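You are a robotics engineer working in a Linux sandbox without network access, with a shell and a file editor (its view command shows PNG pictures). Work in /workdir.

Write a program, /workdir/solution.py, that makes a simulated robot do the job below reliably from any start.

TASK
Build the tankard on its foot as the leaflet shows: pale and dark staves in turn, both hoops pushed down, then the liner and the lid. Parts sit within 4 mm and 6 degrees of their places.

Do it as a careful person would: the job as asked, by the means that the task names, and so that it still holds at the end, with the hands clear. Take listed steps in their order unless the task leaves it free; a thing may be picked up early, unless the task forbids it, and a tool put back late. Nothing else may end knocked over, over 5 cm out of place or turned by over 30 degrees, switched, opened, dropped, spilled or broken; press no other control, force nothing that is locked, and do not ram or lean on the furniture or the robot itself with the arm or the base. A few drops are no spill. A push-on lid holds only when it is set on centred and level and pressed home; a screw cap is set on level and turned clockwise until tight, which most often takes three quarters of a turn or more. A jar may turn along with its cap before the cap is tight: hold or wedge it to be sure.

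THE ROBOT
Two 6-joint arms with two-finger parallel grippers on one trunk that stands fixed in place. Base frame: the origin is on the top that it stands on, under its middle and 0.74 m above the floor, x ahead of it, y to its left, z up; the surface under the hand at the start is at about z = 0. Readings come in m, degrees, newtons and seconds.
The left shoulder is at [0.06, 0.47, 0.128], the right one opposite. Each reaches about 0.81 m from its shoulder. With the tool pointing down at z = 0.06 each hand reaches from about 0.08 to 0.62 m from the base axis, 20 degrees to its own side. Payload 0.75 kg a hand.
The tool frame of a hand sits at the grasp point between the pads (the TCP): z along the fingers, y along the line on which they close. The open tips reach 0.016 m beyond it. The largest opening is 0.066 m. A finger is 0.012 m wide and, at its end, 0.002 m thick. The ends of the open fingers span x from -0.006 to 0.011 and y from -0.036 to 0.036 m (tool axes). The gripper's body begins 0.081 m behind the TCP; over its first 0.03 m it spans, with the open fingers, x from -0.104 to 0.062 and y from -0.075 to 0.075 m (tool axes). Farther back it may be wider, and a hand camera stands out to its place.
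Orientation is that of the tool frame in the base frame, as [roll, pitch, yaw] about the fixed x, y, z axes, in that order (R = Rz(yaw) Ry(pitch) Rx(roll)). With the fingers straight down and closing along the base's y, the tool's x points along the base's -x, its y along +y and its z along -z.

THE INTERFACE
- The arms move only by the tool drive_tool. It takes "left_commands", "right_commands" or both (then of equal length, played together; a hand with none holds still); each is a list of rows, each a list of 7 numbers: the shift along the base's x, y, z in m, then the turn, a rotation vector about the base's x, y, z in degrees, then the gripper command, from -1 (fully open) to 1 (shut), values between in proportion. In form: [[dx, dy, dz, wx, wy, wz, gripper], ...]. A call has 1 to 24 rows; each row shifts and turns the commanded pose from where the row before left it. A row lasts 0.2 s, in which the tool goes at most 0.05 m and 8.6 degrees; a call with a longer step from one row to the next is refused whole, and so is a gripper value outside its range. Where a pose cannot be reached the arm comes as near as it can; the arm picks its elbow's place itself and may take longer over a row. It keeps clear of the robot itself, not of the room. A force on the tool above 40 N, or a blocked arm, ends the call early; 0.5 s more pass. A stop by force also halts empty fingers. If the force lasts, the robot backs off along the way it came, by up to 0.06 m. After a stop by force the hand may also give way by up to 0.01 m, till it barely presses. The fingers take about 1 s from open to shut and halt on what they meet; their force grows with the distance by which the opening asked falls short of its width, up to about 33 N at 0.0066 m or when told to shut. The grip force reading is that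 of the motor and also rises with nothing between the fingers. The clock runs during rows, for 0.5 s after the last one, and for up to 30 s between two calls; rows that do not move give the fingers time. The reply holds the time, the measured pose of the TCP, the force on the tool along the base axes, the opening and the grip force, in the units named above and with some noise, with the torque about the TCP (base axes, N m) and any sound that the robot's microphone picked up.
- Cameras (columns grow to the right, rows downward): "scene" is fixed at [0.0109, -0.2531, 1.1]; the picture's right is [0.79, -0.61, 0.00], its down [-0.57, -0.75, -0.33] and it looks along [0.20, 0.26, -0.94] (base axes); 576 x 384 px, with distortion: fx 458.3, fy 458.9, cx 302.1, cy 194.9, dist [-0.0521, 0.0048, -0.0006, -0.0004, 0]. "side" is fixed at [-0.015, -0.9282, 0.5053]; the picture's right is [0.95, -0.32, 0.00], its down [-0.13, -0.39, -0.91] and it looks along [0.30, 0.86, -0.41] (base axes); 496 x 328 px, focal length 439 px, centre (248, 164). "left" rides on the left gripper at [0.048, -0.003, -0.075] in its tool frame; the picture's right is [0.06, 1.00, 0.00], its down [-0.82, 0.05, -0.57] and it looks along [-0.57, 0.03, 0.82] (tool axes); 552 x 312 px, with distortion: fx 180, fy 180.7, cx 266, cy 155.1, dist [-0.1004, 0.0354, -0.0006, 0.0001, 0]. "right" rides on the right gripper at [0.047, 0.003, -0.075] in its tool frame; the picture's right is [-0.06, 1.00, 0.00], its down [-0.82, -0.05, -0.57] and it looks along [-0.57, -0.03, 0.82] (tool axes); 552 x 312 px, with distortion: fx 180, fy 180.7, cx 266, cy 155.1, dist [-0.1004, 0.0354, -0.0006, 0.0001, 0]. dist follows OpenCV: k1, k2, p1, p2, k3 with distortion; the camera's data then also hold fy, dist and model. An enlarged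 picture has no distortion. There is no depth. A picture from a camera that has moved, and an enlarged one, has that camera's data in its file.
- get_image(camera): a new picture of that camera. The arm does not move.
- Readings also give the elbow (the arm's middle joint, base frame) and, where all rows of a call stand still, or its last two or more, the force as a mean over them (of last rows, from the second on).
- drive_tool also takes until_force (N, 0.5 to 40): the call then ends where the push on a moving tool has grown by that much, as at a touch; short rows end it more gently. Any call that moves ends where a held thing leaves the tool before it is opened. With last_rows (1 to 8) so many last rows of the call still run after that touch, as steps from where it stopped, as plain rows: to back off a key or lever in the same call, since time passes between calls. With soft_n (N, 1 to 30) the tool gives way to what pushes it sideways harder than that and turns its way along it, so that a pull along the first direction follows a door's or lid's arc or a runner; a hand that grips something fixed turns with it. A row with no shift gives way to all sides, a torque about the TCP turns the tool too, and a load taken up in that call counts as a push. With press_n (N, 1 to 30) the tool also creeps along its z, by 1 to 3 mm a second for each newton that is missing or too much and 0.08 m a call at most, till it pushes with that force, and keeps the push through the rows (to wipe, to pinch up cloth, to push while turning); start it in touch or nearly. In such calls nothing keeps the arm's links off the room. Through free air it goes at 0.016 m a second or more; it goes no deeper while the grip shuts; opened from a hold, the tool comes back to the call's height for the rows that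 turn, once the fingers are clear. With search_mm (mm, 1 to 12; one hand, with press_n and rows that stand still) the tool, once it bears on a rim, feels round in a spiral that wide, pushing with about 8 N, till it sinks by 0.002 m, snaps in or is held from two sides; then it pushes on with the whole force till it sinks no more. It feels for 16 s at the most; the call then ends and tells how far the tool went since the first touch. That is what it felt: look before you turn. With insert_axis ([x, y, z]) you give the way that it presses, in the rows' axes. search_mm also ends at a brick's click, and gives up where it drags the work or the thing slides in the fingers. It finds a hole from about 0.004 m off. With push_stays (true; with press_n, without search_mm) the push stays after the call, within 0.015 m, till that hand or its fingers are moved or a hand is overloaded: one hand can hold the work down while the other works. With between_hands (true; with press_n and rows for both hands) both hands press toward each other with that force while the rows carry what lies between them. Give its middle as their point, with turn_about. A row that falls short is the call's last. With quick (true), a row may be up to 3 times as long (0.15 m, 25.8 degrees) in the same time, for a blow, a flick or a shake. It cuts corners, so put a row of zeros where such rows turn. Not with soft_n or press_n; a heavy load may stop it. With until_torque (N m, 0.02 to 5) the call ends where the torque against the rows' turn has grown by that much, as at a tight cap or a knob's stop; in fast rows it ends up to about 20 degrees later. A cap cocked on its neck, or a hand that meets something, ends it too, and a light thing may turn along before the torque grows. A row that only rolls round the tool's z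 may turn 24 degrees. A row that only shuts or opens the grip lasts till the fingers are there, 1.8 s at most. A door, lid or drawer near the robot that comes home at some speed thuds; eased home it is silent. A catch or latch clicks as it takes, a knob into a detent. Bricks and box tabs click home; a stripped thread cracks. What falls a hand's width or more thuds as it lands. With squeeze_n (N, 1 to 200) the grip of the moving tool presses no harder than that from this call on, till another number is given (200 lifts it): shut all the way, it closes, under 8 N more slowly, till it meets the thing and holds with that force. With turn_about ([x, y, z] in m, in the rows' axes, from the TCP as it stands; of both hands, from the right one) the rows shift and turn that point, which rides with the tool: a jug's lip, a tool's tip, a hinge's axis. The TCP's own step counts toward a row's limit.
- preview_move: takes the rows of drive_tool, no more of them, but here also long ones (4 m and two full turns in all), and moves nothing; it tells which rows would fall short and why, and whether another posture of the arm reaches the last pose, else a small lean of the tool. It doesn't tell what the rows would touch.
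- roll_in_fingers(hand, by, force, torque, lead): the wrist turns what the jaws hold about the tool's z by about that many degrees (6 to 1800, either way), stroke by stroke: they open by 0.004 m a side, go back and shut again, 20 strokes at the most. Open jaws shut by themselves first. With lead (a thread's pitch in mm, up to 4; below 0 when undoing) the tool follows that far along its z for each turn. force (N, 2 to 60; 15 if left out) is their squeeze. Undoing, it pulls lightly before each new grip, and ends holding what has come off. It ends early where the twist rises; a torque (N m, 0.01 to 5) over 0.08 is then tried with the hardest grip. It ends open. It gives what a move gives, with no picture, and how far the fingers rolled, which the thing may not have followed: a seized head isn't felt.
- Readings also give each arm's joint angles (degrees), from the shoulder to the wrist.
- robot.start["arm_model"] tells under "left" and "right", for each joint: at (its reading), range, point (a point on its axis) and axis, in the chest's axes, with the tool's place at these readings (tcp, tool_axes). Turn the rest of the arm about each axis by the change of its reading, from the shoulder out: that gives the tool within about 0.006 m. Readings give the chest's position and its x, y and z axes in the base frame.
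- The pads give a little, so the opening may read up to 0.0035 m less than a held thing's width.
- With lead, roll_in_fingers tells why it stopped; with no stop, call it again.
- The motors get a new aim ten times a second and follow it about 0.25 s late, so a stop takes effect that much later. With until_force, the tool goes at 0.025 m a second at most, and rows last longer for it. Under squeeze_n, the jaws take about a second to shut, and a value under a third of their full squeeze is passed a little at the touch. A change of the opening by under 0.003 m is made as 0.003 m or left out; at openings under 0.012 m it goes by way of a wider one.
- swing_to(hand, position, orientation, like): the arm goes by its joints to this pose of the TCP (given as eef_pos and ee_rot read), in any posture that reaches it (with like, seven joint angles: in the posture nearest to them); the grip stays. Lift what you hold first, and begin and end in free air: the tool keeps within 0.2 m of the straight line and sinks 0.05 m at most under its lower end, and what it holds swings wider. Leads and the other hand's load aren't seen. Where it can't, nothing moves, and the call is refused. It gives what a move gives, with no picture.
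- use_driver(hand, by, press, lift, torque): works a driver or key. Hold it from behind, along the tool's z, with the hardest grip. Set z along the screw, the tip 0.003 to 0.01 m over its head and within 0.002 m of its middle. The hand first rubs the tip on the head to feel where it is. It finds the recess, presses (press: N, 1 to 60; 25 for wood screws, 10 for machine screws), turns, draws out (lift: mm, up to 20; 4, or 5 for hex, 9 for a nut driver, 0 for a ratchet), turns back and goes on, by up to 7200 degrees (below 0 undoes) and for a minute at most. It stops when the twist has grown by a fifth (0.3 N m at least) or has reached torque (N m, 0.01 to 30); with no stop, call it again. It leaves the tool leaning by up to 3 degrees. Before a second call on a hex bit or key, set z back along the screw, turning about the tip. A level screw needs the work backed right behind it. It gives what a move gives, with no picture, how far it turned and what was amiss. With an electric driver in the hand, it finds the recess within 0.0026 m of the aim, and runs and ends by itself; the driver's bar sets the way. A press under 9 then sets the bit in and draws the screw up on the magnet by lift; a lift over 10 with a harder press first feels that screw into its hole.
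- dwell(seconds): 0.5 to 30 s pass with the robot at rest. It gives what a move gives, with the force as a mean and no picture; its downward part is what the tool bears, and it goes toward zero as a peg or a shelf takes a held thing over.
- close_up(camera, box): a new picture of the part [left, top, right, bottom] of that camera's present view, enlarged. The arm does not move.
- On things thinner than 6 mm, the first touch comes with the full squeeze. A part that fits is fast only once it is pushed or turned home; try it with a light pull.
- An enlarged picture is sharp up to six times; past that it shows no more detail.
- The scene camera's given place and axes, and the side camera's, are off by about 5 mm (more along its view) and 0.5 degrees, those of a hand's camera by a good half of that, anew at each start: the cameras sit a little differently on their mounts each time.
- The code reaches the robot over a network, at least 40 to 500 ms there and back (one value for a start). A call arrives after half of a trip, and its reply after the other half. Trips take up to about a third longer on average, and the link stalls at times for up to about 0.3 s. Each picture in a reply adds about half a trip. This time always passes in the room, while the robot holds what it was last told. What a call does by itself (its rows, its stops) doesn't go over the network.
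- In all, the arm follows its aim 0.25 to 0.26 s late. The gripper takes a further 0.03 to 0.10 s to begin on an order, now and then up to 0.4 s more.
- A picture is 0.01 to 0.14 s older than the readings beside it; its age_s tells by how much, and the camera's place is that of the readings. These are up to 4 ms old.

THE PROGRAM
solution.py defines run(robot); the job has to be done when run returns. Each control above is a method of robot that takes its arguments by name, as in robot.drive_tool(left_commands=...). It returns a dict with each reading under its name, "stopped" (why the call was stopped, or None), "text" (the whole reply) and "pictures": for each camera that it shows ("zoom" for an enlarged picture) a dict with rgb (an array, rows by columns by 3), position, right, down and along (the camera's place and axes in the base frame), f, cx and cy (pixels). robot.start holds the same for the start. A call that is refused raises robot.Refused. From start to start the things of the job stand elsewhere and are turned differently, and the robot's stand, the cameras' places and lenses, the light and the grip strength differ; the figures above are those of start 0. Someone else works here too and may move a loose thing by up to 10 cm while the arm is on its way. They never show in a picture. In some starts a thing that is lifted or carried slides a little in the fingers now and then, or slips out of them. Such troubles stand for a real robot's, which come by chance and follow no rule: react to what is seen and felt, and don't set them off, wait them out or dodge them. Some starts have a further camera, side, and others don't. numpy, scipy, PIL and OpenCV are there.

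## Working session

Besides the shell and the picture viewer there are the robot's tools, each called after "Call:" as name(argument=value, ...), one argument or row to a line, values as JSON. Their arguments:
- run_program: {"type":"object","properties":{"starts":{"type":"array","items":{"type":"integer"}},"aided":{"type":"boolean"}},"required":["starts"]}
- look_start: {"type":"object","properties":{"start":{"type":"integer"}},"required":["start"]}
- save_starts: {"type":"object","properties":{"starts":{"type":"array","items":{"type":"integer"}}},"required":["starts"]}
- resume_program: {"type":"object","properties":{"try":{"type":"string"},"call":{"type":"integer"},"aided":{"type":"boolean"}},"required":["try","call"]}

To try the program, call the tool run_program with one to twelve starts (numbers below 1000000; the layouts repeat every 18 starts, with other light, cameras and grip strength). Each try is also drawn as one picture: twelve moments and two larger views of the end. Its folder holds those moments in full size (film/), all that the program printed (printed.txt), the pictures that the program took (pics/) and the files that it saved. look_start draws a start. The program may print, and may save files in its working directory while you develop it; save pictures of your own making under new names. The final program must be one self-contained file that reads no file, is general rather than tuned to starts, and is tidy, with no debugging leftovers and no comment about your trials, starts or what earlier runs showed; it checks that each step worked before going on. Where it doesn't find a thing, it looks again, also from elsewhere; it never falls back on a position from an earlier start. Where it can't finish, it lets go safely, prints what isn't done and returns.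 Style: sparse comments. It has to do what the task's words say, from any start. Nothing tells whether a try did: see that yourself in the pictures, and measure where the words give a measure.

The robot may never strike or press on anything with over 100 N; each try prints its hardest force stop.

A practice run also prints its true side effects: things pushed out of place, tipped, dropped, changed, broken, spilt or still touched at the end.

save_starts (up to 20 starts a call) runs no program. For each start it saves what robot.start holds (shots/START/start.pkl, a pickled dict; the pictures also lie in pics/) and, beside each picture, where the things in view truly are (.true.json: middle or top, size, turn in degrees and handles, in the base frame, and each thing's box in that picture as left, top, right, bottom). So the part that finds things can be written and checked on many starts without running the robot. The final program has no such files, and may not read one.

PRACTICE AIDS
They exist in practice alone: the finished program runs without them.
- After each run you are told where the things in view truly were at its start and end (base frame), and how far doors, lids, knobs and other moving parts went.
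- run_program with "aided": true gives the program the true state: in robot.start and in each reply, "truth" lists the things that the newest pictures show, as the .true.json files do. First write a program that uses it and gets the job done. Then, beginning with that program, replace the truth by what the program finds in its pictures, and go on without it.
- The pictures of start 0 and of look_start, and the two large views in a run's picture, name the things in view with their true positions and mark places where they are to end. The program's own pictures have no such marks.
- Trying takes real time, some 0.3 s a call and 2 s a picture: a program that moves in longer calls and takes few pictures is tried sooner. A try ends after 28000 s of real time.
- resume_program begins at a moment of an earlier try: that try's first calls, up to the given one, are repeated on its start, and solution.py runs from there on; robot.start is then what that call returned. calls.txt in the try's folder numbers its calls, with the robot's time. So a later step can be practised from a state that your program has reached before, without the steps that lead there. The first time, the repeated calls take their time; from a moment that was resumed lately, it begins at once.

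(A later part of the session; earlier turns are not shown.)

View /workdir/v/a.png

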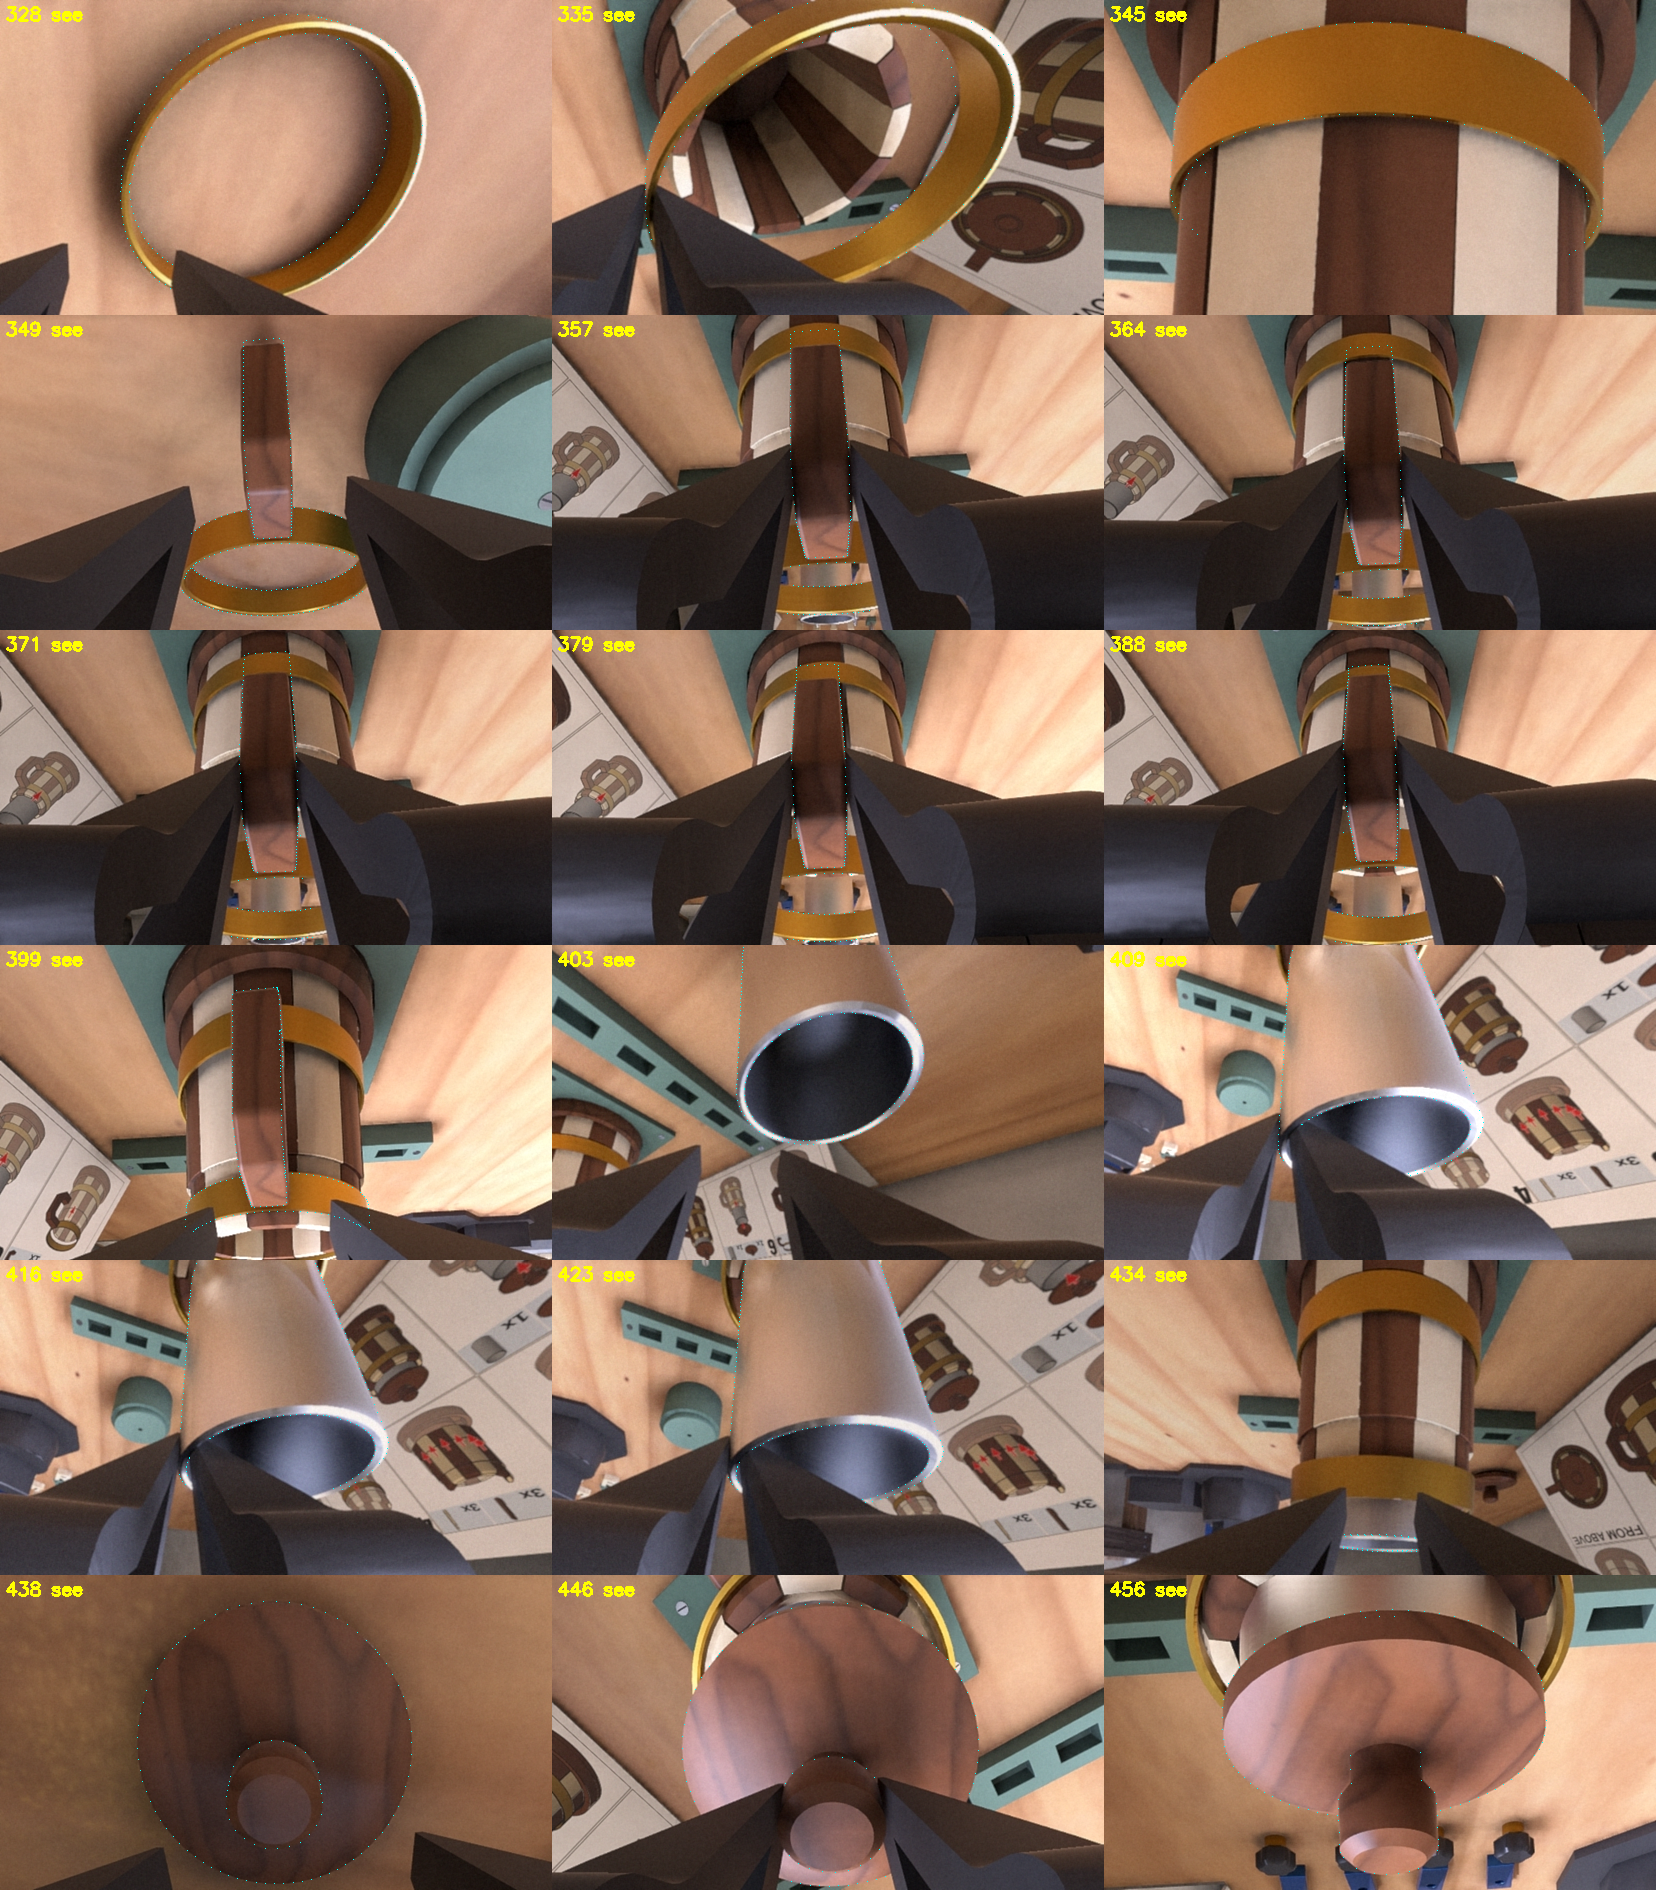

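```bash
cd /workdir && ls && wc -l src/*.py && cat mk.sh mkr.sh dev_tail.py
```

```text
ba.pkl
ba.py
ba2.pkl
ba2.py
cal0.py
dev_tail.py
e1.py
e2.py
e3.py
e4.py
e5.py
e6.py
e7.py
e8.py
exp_head.py
fing.py
fr.py
fr2.py
kin.py
lib.py
logpics.py
mk.sh
mkr.sh
mont.py
pics
runs
sfit.py
shape.py
shots
solution.py
src
start0
t1.py
t2.py
t3.py
t4.py
t5.py
t6.py
t7.py
t8.py
v
vis.py
  104 src/a_math.py
  185 src/b_vision.py
   96 src/c_jig.py
   54 src/c_parts.py
   77 src/c_shapes.py
   31 src/c_task.py
  332 src/d_arm.py
   87 src/e_bench.py
  234 src/f_staves.py
 1200 total
#!/bin/bash
# dev build: src + experiment file + logging tail
cd /workdir; cat src/*.py $1 dev_tail.py > solution.py; python3 -c "import ast;ast.parse(open('solution.py').read())"
#!/bin/bash
# dev build for resume_program: mkr.sh exp.py job.pkl
cd /workdir; ./mk.sh $1; echo "BLOB='$(base64 -w0 $2)'" >> solution.py
python3 -c "import pickle;print('call',pickle.load(open('$2','rb'))['n'])"


# ---- dev logging
import pickle
LOG=[]
class Rec:
    def __init__(s,robot): s._r=robot; s.start=robot.start; s.Refused=robot.Refused; s.n=0; s.last=None
    def __getattr__(s,name):
        f=getattr(s._r,name)
        def g(**k):
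            r=f(**k); s.n+=1
            if 'truth' in r and r.get('pictures'): s.truth=r['truth']
            if r.get('stopped'): note('STOP',name,r['stopped'],r['text'])
            if 'left_eef_pos' in r:
                s.last=r
                ex=[l for l in r['text'].split('\n') if not l.startswith(('t:','left','right','chest'))]
                if ex: note('TEXT',ex)
            return r
        return g
REC=None; LINES=[]
def note(*a):
    with np.printoptions(precision=2,suppress=True,linewidth=200):
        LINES.append(f'[{REC.n if REC else 0}] '+' '.join(f'{x:.2f}' if isinstance(x,float) else str(x) for x in a))
def keep(tag,view,**k):
    v=View.__new__(View); v.__dict__.update(view.__dict__); v.rgb=view.rgb.astype(np.uint8)
    LOG.append(dict(tag=tag,n=REC.n,view=v.__dict__,**k))
def run(robot):
    global REC
    REC=Rec(robot)
    try: main(REC)
    except Exception:
        import traceback; LINES.append(traceback.format_exc()); print(traceback.format_exc()[-600:])
    finally:
        open('log.txt','w').write('\n'.join(LINES)+'\n'); pickle.dump(LOG,open('log.pkl','wb'))
def save_job(job,name='job.pkl'):
    def flat(o):
        return {k:(flat(v) if isinstance(v,View) else v) for k,v in o.__dict__.items() if k not in('robot','rgb')}
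    d=dict(n=REC.n,arms={s:flat(a) for s,a in job.arms.items()},bench=flat(job.bench),out=job.out and job.out.side)
    pickle.dump(d,open(name,'wb'))
def load_job(robot,blob):
    import base64
    d=pickle.loads(base64.b64decode(blob))
    def make(c,x):
        o=c.__new__(c); o.__dict__.update(x); return o
    REC.n=d["n"]; job=Job.__new__(Job); job.robot=robot; job.bench=make(Bench,d['bench']); job.arms={}; job.out=None
    for s,x in d['arms'].items():
        a=job.arms[s]=make(Arm,x); a.lens=make(View,x['lens']); a.robot=robot
        if a.side==d['out']: job.out=a
    return job
```

```bash
cd /workdir && cat src/a_math.py src/b_vision.py
```

```text
"""Builds the stave tankard on its foot with two arms.

All planning is done in the frame of the jig (origin on the bench under the
middle of the foot). The hand cameras measure where each hand truly is by
fitting the jig's edges, and a filter turns that into a calibration of the arm.
"""
import itertools
from types import SimpleNamespace

import cv2
import numpy as np
from scipy.ndimage import gaussian_filter1d
from scipy.spatial import ConvexHull
from scipy.spatial.transform import Rotation

rad = np.radians
deg = np.degrees
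norm = np.linalg.norm
UP = np.array([0.0, 0.0, 1.0])
DOWN = np.diag([-1.0, 1.0, -1.0])


class Trouble(Exception):
    """A step did not work."""


# ---------------------------------------------------------------- geometry

def turn(v):
    return cv2.Rodrigues(np.asarray(v, float))[0]


def turn_of(R):
    v = 0.5 * np.array([R[2, 1] - R[1, 2], R[0, 2] - R[2, 0], R[1, 0] - R[0, 1]])
    s, c = norm(v), 0.5 * (np.trace(R) - 1)
    if c < -0.9:
        return Rotation.from_matrix(R).as_rotvec()
    return v * (np.arctan2(s, c) / s if s > 1e-9 else 1.0)


def rx(a):
    c, s = np.cos(a), np.sin(a)
    return np.array([[1, 0, 0], [0, c, -s], [0, s, c]])


def ry(a):
    c, s = np.cos(a), np.sin(a)
    return np.array([[c, 0, s], [0, 1, 0], [-s, 0, c]])


def rz(a):
    c, s = np.cos(a), np.sin(a)
    return np.array([[c, -s, 0], [s, c, 0], [0, 0, 1]])


def pose(p=(0, 0, 0), R=np.eye(3)):
    T = np.eye(4)
    T[:3, :3], T[:3, 3] = R, p
    return T


def inv(T):
    return pose(-T[:3, :3].T @ T[:3, 3], T[:3, :3].T)


def apply(T, P):
    return np.asarray(P, float) @ T[:3, :3].T + T[:3, 3]


def twist(x):
    return pose(x[:3], turn(x[3:]))


def twist_of(T):
    return np.r_[T[:3, 3], turn_of(T[:3, :3])]


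def moved(T, d):
    return pose(T[:3, 3] + d, T[:3, :3])


def raised(T, dz):
    return moved(T, UP * dz)


def unit(v):
    v = np.asarray(v, float)
    return v / (norm(v, axis=-1, keepdims=True) + 1e-12)


def wrap(a):
    return (a + np.pi) % (2 * np.pi) - np.pi


def polar(r, a, z=0.0):
    return np.array([r * np.cos(a), r * np.sin(a), z])


def lean(T):
    return np.arccos(np.clip(T[2, 2], -1, 1))


def heading(T):
    return np.arctan2(T[1, 0], T[0, 0])


# ------------------------------------------------------------------ vision

class View:
    """One picture with its lens. Points are given in the camera's frame."""

    def __init__(self, picture):
        self.rgb = np.asarray(picture["rgb"]).astype(np.float32)
        self.f = np.array([picture["f"], picture.get("fy", picture["f"])], float)
        self.c = np.array([picture["cx"], picture["cy"]], float) - 0.5
        self.dist = np.asarray(picture.get("dist", np.zeros(5)), float)
        self.size = np.array(self.rgb.shape[1::-1])
        u, _, v = np.linalg.svd(np.array([picture[k] for k in ("right", "down", "along")]).T)
        self.told = pose(picture["position"], u @ v)

    def pixels(self, X):
        xy = X[..., :2] / np.maximum(X[..., 2:], 1e-3)
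        if self.dist.any():
            xy = np.clip(xy, -3, 3)
            x, y = xy[..., 0], xy[..., 1]
            k1, k2, p1, p2 = self.dist[:4]
            r = x * x + y * y
            k = 1 + k1 * r + k2 * r * r
            xy = np.stack([x * k + 2 * p1 * x * y + p2 * (r + 2 * x * x),
                           y * k + p1 * (r + 2 * y * y) + 2 * p2 * x * y], -1)
        return xy * self.f + self.c

    def shows(self, X, border=3):
        uv = self.pixels(X)
        return (X[..., 2] > 0.02) & np.all((uv > border) & (uv < self.size - 1 - border), -1)

    def colours(self, uv, image=None):
        uv = np.clip(uv, -5, 5000).astype(np.float32)
        flat = uv.reshape(-1, uv.shape[-2], 2)
        out = cv2.remap(self.rgb if image is None else image, flat[..., 0], flat[..., 1],
                        cv2.INTER_LINEAR, borderMode=cv2.BORDER_REPLICATE)
        return out.reshape(uv.shape[:-1] + out.shape[2:])


def greenness(rgb):
    return (rgb[..., 1] - rgb[..., 0]) / (rgb[..., 1] + rgb[..., 0] + 20)


# What changes across an edge, from its inner side to its outer side.
ANY, GREEN_INSIDE, GREEN_OUTSIDE, DARK_INSIDE, DARK_OUTSIDE, BRASS_INSIDE = range(6)
CONTRAST = np.array([[0, 0, 0], [1, -1, 0], [-1, 1, 0], [1, 0, 0], [-1, 0, 0], [-0.35, -0.3, 1.2]], np.float32)


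def line(a, b, n, kind=ANY):
    """Edge samples, as rows of point, direction and kind; the inside lies to the left."""
    a, b = np.asarray(a, float), np.asarray(b, float)
    s = (np.arange(n)[:, None] + 0.5) / n
    return np.c_[a + s * (b - a), np.tile(unit(b - a), (n, 1)), np.full(n, kind)]


def circle(r, z, n, kind=ANY):
    a = np.arange(n) * 2 * np.pi / n
    c, s = np.cos(a), np.sin(a)
    return np.c_[r * c, r * s, np.full(n, z), -s, c, np.zeros(n), np.full(n, kind)]


def placed(T, edges):
    return np.c_[apply(T, edges[:, :3]), edges[:, 3:6] @ T[:3, :3].T, edges[:, 6]]


def solid(T, corners):
    """The convex hull of some points of a thing at T, as planes."""
    return np.unique(ConvexHull(corners).equations.round(7), axis=0) @ inv(T)


def hidden(P, eye, solids):
    """Which points lie behind one of the solids."""
    out = np.zeros(len(P), bool)
    for planes in solids:
        rate = (P - eye) @ planes[:, :3].T
        t = -(planes[:, :3] @ eye + planes[:, 3]) / np.where(np.abs(rate) < 1e-9, 1e-9, rate)
        enter, leave = np.where(rate < 0, t, 0).max(1).clip(0), np.where(rate < 0, 1, t).min(1).clip(None, 1)
        out |= enter < leave
    return out


def find_edges(view, T, edges, reach):
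    """Looks across each model edge for the nearest strong one in the picture."""
    X = apply(T, edges[:, :3])
    uv = view.pixels(X)
    along = unit(view.pixels(X + 1e-4 * edges[:, 3:6] @ T[:3, :3].T) - uv)
    across = np.c_[-along[:, 1], along[:, 0]]
    s = np.arange(-reach - 3, reach + 3.01, 0.5)
    spots = uv[:, None] + s[:, None] * across[:, None]
    strip = sum(view.colours(spots + o * along[:, None]) for o in (-1, 0, 1)) / 3
    slope = 2 * gaussian_filter1d(strip, 1.5, axis=1, order=1)
    kind = edges[:, 6].astype(int)
    power = np.where((kind == ANY)[:, None], norm(slope, axis=2) / 1.5, (slope * CONTRAST[kind][:, None]).sum(2))
    peak = np.zeros_like(power)
    peak[:, 6:-6] = power[:, 6:-6] * (power[:, 6:-6] >= np.maximum(power[:, 5:-7], power[:, 7:-5]))
    green = greenness(strip) > 0.025
    peak *= np.where((kind == GREEN_INSIDE)[:, None], np.roll(green, 5, 1), True)
    peak *= np.where((kind == GREEN_OUTSIDE)[:, None], np.roll(green, -5, 1), True)
    k = (np.sqrt(np.maximum(peak, 0)) * np.exp(-0.5 * (s / reach) ** 2)).argmax(1).clip(1, len(s) - 2)
    i = np.arange(len(k))
    a, b, c = power[i, k - 1], power[i, k], power[i, k + 1]
    offset = s[k] + 0.25 * np.clip((a - c) / np.minimum(a - 2 * b + c, -1e-6), -1, 1)
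    return uv + offset[:, None] * across, across, peak[i, k] > 3.0


class Fit:
    """Pose T of a thing in the camera's frame, fitted to its edges.

    model(eye) gives the edges that can be seen from eye. spread is the prior's
    covariance in the thing's own frame.
    """

    def __init__(self, views, model, T, spread, reaches, start=None):
        prior = np.linalg.inv(spread)
        x = np.zeros(6) if start is None else twist_of(inv(T) @ start)
        self.T, self.cov = T @ twist(x), np.linalg.inv(prior)
        self.count, self.share, self.info, self.x = 0, 0.0, np.zeros((6, 6)), x
        for reach in reaches:
            edges = model(inv(self.T)[:3, 3])
            found, total = [], 0
            for view in views:
                seen = edges[view.shows(apply(self.T, edges[:, :3]))]
                if len(seen):
                    uv, across, ok = find_edges(view, self.T, seen, reach)
                    found.append((view, seen[ok, :3], uv[ok], across[ok]))
                    total += len(seen)
            if not sum(len(f[1]) for f in found):
                self.count, self.share = 0, 0.0
                return

            def misses(y):
                M = T @ twist(y)
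                return np.concatenate([((v.pixels(apply(M, P)) - uv) * n).sum(1) for v, P, uv, n in found])

            for scale in np.maximum(0.35, reach * np.array([0.4, 0.25, 0.15, 0.12])):
                r = misses(x)
                J = np.stack([(misses(x + d) - r) / 1e-5 for d in np.eye(6) * 1e-5], 1)
                w = 1 / (1 + (r / scale / 2) ** 2) ** 2 / (1.5 * scale) ** 2
                self.info = J.T @ (J * w[:, None])
                x = x - np.linalg.solve(self.info + prior, J.T @ (w * r) + prior @ x)
            self.T, self.cov = T @ twist(x), np.linalg.inv(self.info + prior)
            self.count = int((np.abs(misses(x)) < 0.8).sum())
            self.share = self.count / total
        self.x = x


def spread_of(shifts, turns, frame=np.eye(4)):
    """Covariance of a pose from deviations in m and degrees, given in a frame that is fixed to the thing."""
    A = np.kron(np.eye(2), frame[:3, :3])
    A[:3, 3:] = np.cross(frame[:3, 3], frame[:3, :3].T).T
    return A @ np.diag(np.r_[np.broadcast_to(shifts, 3), rad(np.broadcast_to(turns, 3))] ** 2) @ A.T


def twists(X):
    M = np.tile(np.eye(4), (len(X), 1, 1))
    M[:, :3, :3], M[:, :3, 3] = Rotation.from_rotvec(X[:, 3:]).as_matrix(), X[:, :3]
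    return M


def contrast(views, edges, poses, gap):
    """For each pose, how strongly the pictures change across the edges."""
    total = 0
    for view in views:
        turned = poses[:, :3, :3].transpose(0, 2, 1)
        X = edges[:, :3] @ turned + poses[:, None, :3, 3]
        uv = view.pixels(X)
        across = unit(view.pixels(X + 1e-4 * edges[:, 3:6] @ turned) - uv)[..., ::-1] * [-gap, gap]
        step = view.colours(uv + across) - view.colours(uv - across)
        kind = edges[:, 6].astype(int)
        power = np.where(kind == ANY, norm(step, axis=2) / 1.5, (step * CONTRAST[kind]).sum(2))
        total = total + (np.tanh(power / 35) * view.shows(X)).mean(1)
    return total


def search(views, model, T, spread, gaps=(5, 3, 2), draws=900):
    """A Fit that first looks all over the prior."""
    rng = np.random.default_rng(0)
    edges = model(inv(T)[:3, 3])
    X, fits = np.zeros((1, 6)), [Fit(views, model, T, spread, (6, 4, 2.5, 2))]
    for k, gap in enumerate(gaps if len(edges) else ()):
        X = X[rng.integers(len(X), size=draws)] + 0.35 ** k * rng.multivariate_normal(np.zeros(6), spread, draws)
        X = X[np.argsort(-contrast(views, edges, T @ twists(X), gap))[:25]]
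    fits += [Fit(views, model, T, spread, (5, 3, 2), T @ twist(x)) for x in X[:12:3]]
    return max(fits, key=lambda f: f.count)
```

```bash
cd /workdir && cat src/c_jig.py src/c_parts.py src/c_shapes.py src/c_task.py
```

```text
# ----------------------------------------------------------------- the jig

PLATE_HALF, PLATE_TOP = 0.0698, 0.008
RACK_X, RACK_Y, RACK_HALF, RACK_TOP = 0.005, 0.145, (0.1448, 0.0179), 0.0197
FOOT_RADIUS, RIM_RADIUS, RIM_TOP = 0.0562, 0.0482, 0.0233
BOSS_RADIUS, BOSS_TOP = 0.0345, 0.0241
STAND, STAND_RADIUS, STAND_SHOULDER, STAND_TOP = np.array([-0.035, -0.262, 0]), 0.0493, 0.059, 0.07


def block_outline(middle, half, top, eye, pitch):
    corners = np.array([[-1, -1], [1, -1], [1, 1], [-1, 1]]) * half + middle
    out = []
    for a, b in zip(corners, np.roll(corners, -1, 0)):
        faces_eye = (b - a)[1] * (eye[0] - a[0]) - (b - a)[0] * (eye[1] - a[1]) > 0
        z = 0.0012 if faces_eye else top
        out.append(line([*a, z], [*b, z], round(norm(b - a) / pitch), GREEN_INSIDE))
    return np.vstack(out)


def jig_edges(eye):
    rim = circle(FOOT_RADIUS, RIM_TOP, 60, GREEN_OUTSIDE)
    side = line([BOSS_RADIUS, -0.007, BOSS_TOP], [BOSS_RADIUS, 0.007, BOSS_TOP], 4, DARK_OUTSIDE)
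    return np.vstack(
        [block_outline([0, 0], PLATE_HALF, PLATE_TOP, eye, 0.005),
         rim[(rim[:, :2] * (eye[:2] - rim[:, :2])).sum(1) < -0.0003],
         circle(RIM_RADIUS, RIM_TOP, 48, DARK_INSIDE)]
        + [block_outline([RACK_X, y], RACK_HALF, RACK_TOP, eye, 0.005) for y in (RACK_Y, -RACK_Y)]
        + [placed(pose(R=rz(rad(30 * k))), side) for k in range(12)])


def jig_patches(margin):
    """Points on the jig's green tops, and points on what is not green beside them."""
    x, y = [g.ravel() for g in np.mgrid[-0.2:0.201:0.008, -0.2:0.201:0.008]]
    rack = np.maximum(np.abs(x - RACK_X) - RACK_HALF[0], np.abs(np.abs(y) - RACK_Y) - RACK_HALF[1])
    plate = np.maximum(np.maximum(np.abs(x), np.abs(y)) - PLATE_HALF, FOOT_RADIUS - np.hypot(x, y))
    gap = np.minimum(rack, plate)
    P = np.c_[x, y, np.where(rack < plate, RACK_TOP, PLATE_TOP)]
    return P[gap < -0.001], P[(gap > 0.005) & (gap < margin)]


def jig_scores(view, poses):
    """How well the green in the picture matches the jig at each of these poses in the camera's frame."""
    green = cv2.GaussianBlur(np.clip(greenness(view.rgb) / 0.05, 0, 1), (0, 0), 1.5)
    inside, outside = jig_patches(0.02)
    P = np.vstack([inside, outside])
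    weight = np.r_[np.full(len(inside), 1 / len(inside)), np.full(len(outside), -1 / len(outside))]
    out = []
    for chunk in np.array_split(np.array(poses), len(poses) // 200 + 1):
        X = P @ chunk[:, :3, :3].transpose(0, 2, 1) + chunk[:, None, :3, 3]
        out.append((view.colours(view.pixels(X), green) * view.shows(X, 0)) @ weight)
    return np.concatenate(out)


def find_jig(view):
    """The jig's pose in the base frame from a picture, and how well it matched."""
    to_camera = inv(view.told)
    best = np.array([0.33, 0.0, 0.0])
    for span, step in (((0.2, 0.2, 0.2), (0.016, 0.016, 0.1)), ((0.016, 0.016, 0.06), (0.004, 0.004, 0.02))):
        grid = best + np.array(list(itertools.product(*[np.arange(-a, a + 1e-6, d) for a, d in zip(span, step)])))
        scores = jig_scores(view, [to_camera @ pose([x, y, 0], rz(a)) for x, y, a in grid])
        best = grid[scores.argmax()]
    return pose([best[0], best[1], 0], rz(best[2])), scores.max()


# The fingertips' outline in the tool's frame.
TIP_Z, TIP_X, OPEN = 0.016, 0.0035, 0.066
TIPS = np.array([TIP_X, 0, 0.019])


def finger_edges(eye):
    near, far, w = 0.0085, -0.0014, OPEN / 2
    one = np.vstack([line([far, w, TIP_Z], [near, w, TIP_Z], 8, DARK_INSIDE),
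                     line([far - 0.0037, w, -0.006], [far - 0.0003, w, 0.014], 10, DARK_INSIDE),
                     line([near, w + 0.0032, 0.015], [near, w + 0.0185, 0.002], 10, DARK_INSIDE)])
    return np.vstack([one * [1, 1, 1, -1, -1, -1, 1], one * [1, -1, 1, 1, -1, 1, 1]])


def finger_corners(width, side, length=0.097):
    s = np.array([0, length]).repeat(4)
    x, back = np.tile([-1, 1], 4), np.tile([0, 0, 1, 1], 2)
    return np.c_[TIP_X + x * (0.005 + 0.28 * s), side * (width / 2 + 0.02 * s + back * (0.002 + 0.33 * s)), TIP_Z - s]


def between(corners, pairs, n):
    return np.vstack([np.linspace(corners[a], corners[b], n) for a, b in pairs])


def hand_points(width):
    """Points on the outside of the hand, in the tool's frame."""
    fingers = [between(finger_corners(width, s), [(k, k + 4) for k in range(4)], 7) for s in (1, -1)]
    body = [[x, y, -0.081] for x in np.linspace(-0.104, 0.062, 7) for y in np.linspace(-0.075, 0.075, 6)]
    camera = [[x, y, z] for x, z in ((0.036, -0.066), (0.07, -0.058), (0.085, -0.08)) for y in (-0.025, 0, 0.025)]
    wrist = [polar(0.055, a, -0.2) for a in np.arange(6) * np.pi / 3]
    return np.vstack(fingers + [body, camera, wrist])


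# --------------------------------------------------------------- the parts

SLOT_RADIUS, GROOVE_FLOOR, RACK_STAVE = 0.0348, 0.008, (0.138, 0.004)
STAVE_LENGTH, STAVE_HALF, TOP_TAPER = 0.125, 0.0092, 0.0006
# A stave's frame lies under the middle of its flat inner face, with x outward.
# Its three sections: thickness, from, to.
STAVE_SECTIONS = ((0.013, 0.002, 0.036), (0.011, 0.036, 0.096), (0.009, 0.096, 0.119))


def stave_point(thickness, angle, z):
    return polar(SLOT_RADIUS + thickness, angle, z) - [SLOT_RADIUS, 0, 0]


STAVE_CORE = np.array([stave_point(t, a, z) for a in (-0.25, 0.25) for t, z in
                       ((0.0015, 0), (0.012, 0), (0.0085, 0.118), (0.006, 0.1247), (0.002, 0.1247))])


def rack_place(side, k):
    return pose([RACK_X + (k - 2.5) * 0.045, side * RACK_STAVE[0], RACK_STAVE[1]], rz(side * np.pi / 2))


def slot_place(angle):
    return pose(polar(SLOT_RADIUS, rad(angle), GROOVE_FLOOR), rz(rad(angle)))


def stave_edges(eye):
    half, top, out = rad(15), STAVE_LENGTH, []
    sight = eye[:2] + [SLOT_RADIUS, 0]
    facing = np.arctan2(sight[1], sight[0])
    for s in (1, -1):
        def across(inner, outer, z, n):
            return line(stave_point(inner, s * half, z), stave_point(outer, s * half, z), n)

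        def upright(thickness, angle, low, high):
            return line(stave_point(thickness, angle, low + 0.002), stave_point(thickness, angle, high - 0.001),
                        int((high - low) / 0.004))

        side = np.sin(s * facing - half) > 0
        if side or eye[0] < 0:
            out.append(upright(0.0012, s * half, 0.002, 0.119))
        for thickness, low, high in STAVE_SECTIONS:
            graze = np.arccos(min(1, (SLOT_RADIUS + thickness) / norm(sight)))
            if side or abs(wrap(s * half - facing)) < graze:
                out.append(upright(thickness, s * half, low, high))
            elif abs(wrap(facing + s * graze)) < half:
                out.append(upright(thickness, facing + s * graze, low, high))
        if side:
            out += [across(0.0025, 0.012, 0.002, 12), across(0.0116, 0.0124, 0.036, 4), across(0.0095, 0.01, 0.096, 4)]
        out.append(across(0.0025, 0.0058, top, 8) - [0, s * TOP_TAPER, 0, 0, 0, 0, 0])
    rim = [stave_point(0.0064, a, top) for a in np.linspace(-0.22, 0.22, 5)]
    out += [line(a, b, 2) for a, b in zip(rim, rim[1:])] + [line([0.0006, -0.008, top], [0.0006, 0.008, top], 8)]
    return np.vstack(out)


class Profile:
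    """A counterclockwise outline in mm in the x-z plane, turned about z or, given a half width, drawn out along y."""
    CELL, LOW = 0.0005, np.array([-0.1, -0.1])

    def __init__(self, outline, kind, half=None):
        self.corners, self.kind, self.half = np.array(outline) / 1000, kind, half
        self.sides = np.roll(self.corners, -1, 0) - self.corners
        self.normals = unit(self.sides[:, ::-1] * [1, -1])
        self.raster = np.zeros((500, 500), np.uint8)
        cv2.fillPoly(self.raster, [np.round((self.corners - self.LOW) / self.CELL).astype(np.int32)], 1)
        self.raster = cv2.erode(self.raster, np.ones((3, 3), np.uint8))
        rows = []
        for (x, z), (dx, dz), before, after in zip(self.corners, self.sides, np.roll(self.normals, 1, 0), self.normals):
            convex = before[0] * after[1] > before[1] * after[0]
            before, after = np.insert(before, 1, 0), np.insert(after, 1, 0)
            if half:
                n = int(np.hypot(dx, dz) / 0.002)
                rows += [np.r_[e, after, 0, s, 0] for s in (1, -1)
                         for e in line([x, s * half, z], [x + dx, s * half, z + dz], n, kind)]
                rows += [np.r_[e, before, after] for e in line([x, -half, z], [x, half, z], 6 * convex, kind)]
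            elif convex and x > 0:
                turns = [rz(a) for a in np.linspace(0, 2 * np.pi, int(x / 0.0005), endpoint=False)]
                rows += [np.r_[R @ [x, 0, z], R[:, 1], kind, R @ before, R @ after] for R in turns]
        self.rows = np.array(rows)

    def holds(self, P):
        x = P[..., 0] if self.half else np.hypot(P[..., 0], P[..., 1])
        i, j = (np.round((v + 0.1) / self.CELL).astype(int).clip(0, 499) for v in (P[..., 2], x))
        return (self.raster[i, j] > 0) & (np.abs(P[..., 1]) < (self.half or 1) - self.CELL)

    def outline(self, eye):
        """The edges at which the surface turns away from the eye, with the body to their left."""
        first, second, sight = self.rows[:, 7:10], self.rows[:, 10:], eye - self.rows[:, :3]
        turning = (first * sight).sum(1) * (second * sight).sum(1) < 0
        edges, outward = [self.rows[turning, :7]], [(first + second)[turning]]
        for (r, z), (dr, dz) in zip(self.corners, self.sides):
            graze = (r + dr / dz * (eye[2] - z)) / norm(eye[:2]) if dz > 0.003 and not self.half else 1
            for a in np.arctan2(eye[1], eye[0]) + np.array([1, -1]) * np.arccos(graze) if abs(graze) < 1 else ():
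                edges.append(line(polar(r, a, z), polar(r + dr, a, z + dz), int(dz / 0.003), self.kind))
                outward.append(np.tile(polar(dz, a, -dr), (len(edges[-1]), 1)))
        edges = np.vstack(edges)
        edges[:, 3:6] *= np.sign((np.cross(edges[:, 3:6], eye - edges[:, :3]) * np.vstack(outward)).sum(1))[:, None]
        return edges


class Shape:
    def __init__(self, *profiles, creases=np.zeros((0, 7))):
        self.profiles, self.creases = profiles, creases
        points = np.vstack([p.rows[:, :3] for p in profiles])
        self.points = points[np.unique(np.round(points / 0.012), axis=0, return_index=True)[1]]
        self.middle = (points.min(0) + points.max(0)) / 2

    def hides(self, P, eye):
        reach = np.arange(0.003, 0.14 + np.max(norm(P - self.middle, axis=1), initial=0), 0.002)
        rays = P[:, None] + unit(eye - P)[:, None] * reach[:, None]
        return np.any([p.holds(rays).any(1) for p in self.profiles], 0)

    def edges(self, eye):
        edges = np.vstack([p.outline(eye) for p in self.profiles] + [self.creases])
        return edges[~self.hides(edges[:, :3], eye)]


def band(inner, outer, height=16):
    return Profile([(inner, 1), (inner + 1, 0), (outer - 1, 0), (outer, 1), (outer, height - 1), (outer - 1, height),
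                    (inner + 1, height), (inner, height - 1)], BRASS_INSIDE)


PLAIN = Shape(band(46.3, 49.3))
HANDLED = Shape(band(44.3, 47.3),
                Profile([(47, 3), (72, 3), (76.5, -2), (76.5, -37), (72, -42), (53.5, -42), (53.5, -53.5), (76.5, -53.5),
                         (89, -41), (89, 3), (78, 14.5), (47, 14.5)], ANY, 0.007))
LINER = Shape(Profile([(0, 0), (31, 0), (33.6, 8), (33.6, 126), (32.6, 127), (31.5, 127), (30.5, 126), (30.5, 4), (0, 4)], ANY),
              creases=circle(0.0305, 0.1262, 60))
LID = Shape(Profile([(0, 0), (27, 0), (29.5, 8), (39, 8), (39, 14), (8.6, 14), (8.6, 25), (12, 28), (12, 40), (9, 43), (0, 43)], ANY))
STAVE = SimpleNamespace(edges=stave_edges, points=between(STAVE_CORE, [(0, 4), (1, 2), (5, 9), (6, 7)], 8))


def pinch(middle, depth, azimuth, tilt):
    """The tool with its shut tips some depth past a point. Its camera is on the side of azimuth, and it leans that way."""
    R = rz(rad(azimuth + 180)) @ DOWN @ ry(-rad(tilt))
    return pose(middle + depth * R[:, 2] - R @ TIPS, R)


def wall_grasps(radius, top, bite, most):
    return [(tilt, pinch([radius, 0, top], bite / np.cos(rad(tilt)), azimuth, tilt))
            for azimuth in (90, -90) for tilt in range(0, most + 1, 5)]


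class Part:
    """A loose part: its grasps with their costs, the opening and width for them, its place, and the height at which it enters."""

    def __init__(self, shape, grasps, opening, width, home, mouth):
        self.shape, self.grasps, self.opening, self.width, self.home, self.mouth = shape, grasps, opening, width, home, mouth
        self.yaws = rad([0] if shape is HANDLED else range(0, 360, 15))


STAVE_TOP = GROOVE_FLOOR + STAVE_LENGTH
PARTS = {
    "plain hoop": Part(PLAIN, wall_grasps(0.0478, 0.016, 0.007, 20), 0.028, 0.003,
                       pose(UP * (GROOVE_FLOOR + 0.036)), STAVE_TOP),
    "handle hoop": Part(HANDLED, [(abs(tilt - 30), pinch([0.082, 0, 0.002], 0.01, 0, tilt)) for tilt in range(15, 56, 5)],
                        0.04, 0.014, pose(UP * (GROOVE_FLOOR + 0.096), rz(rad(-90))), STAVE_TOP),
    "liner": Part(LINER, wall_grasps(0.032, 0.127, 0.014, 40), 0.026, 0.003, pose(UP * BOSS_TOP), STAVE_TOP),
    "lid": Part(LID, [(tilt, pinch([0, 0, 0.034], 0.009, 0, tilt)) for tilt in range(0, 36, 5)],
                0.05, 0.023, pose(UP * (BOSS_TOP + 0.127 - 0.008)), BOSS_TOP + 0.127),
}
```

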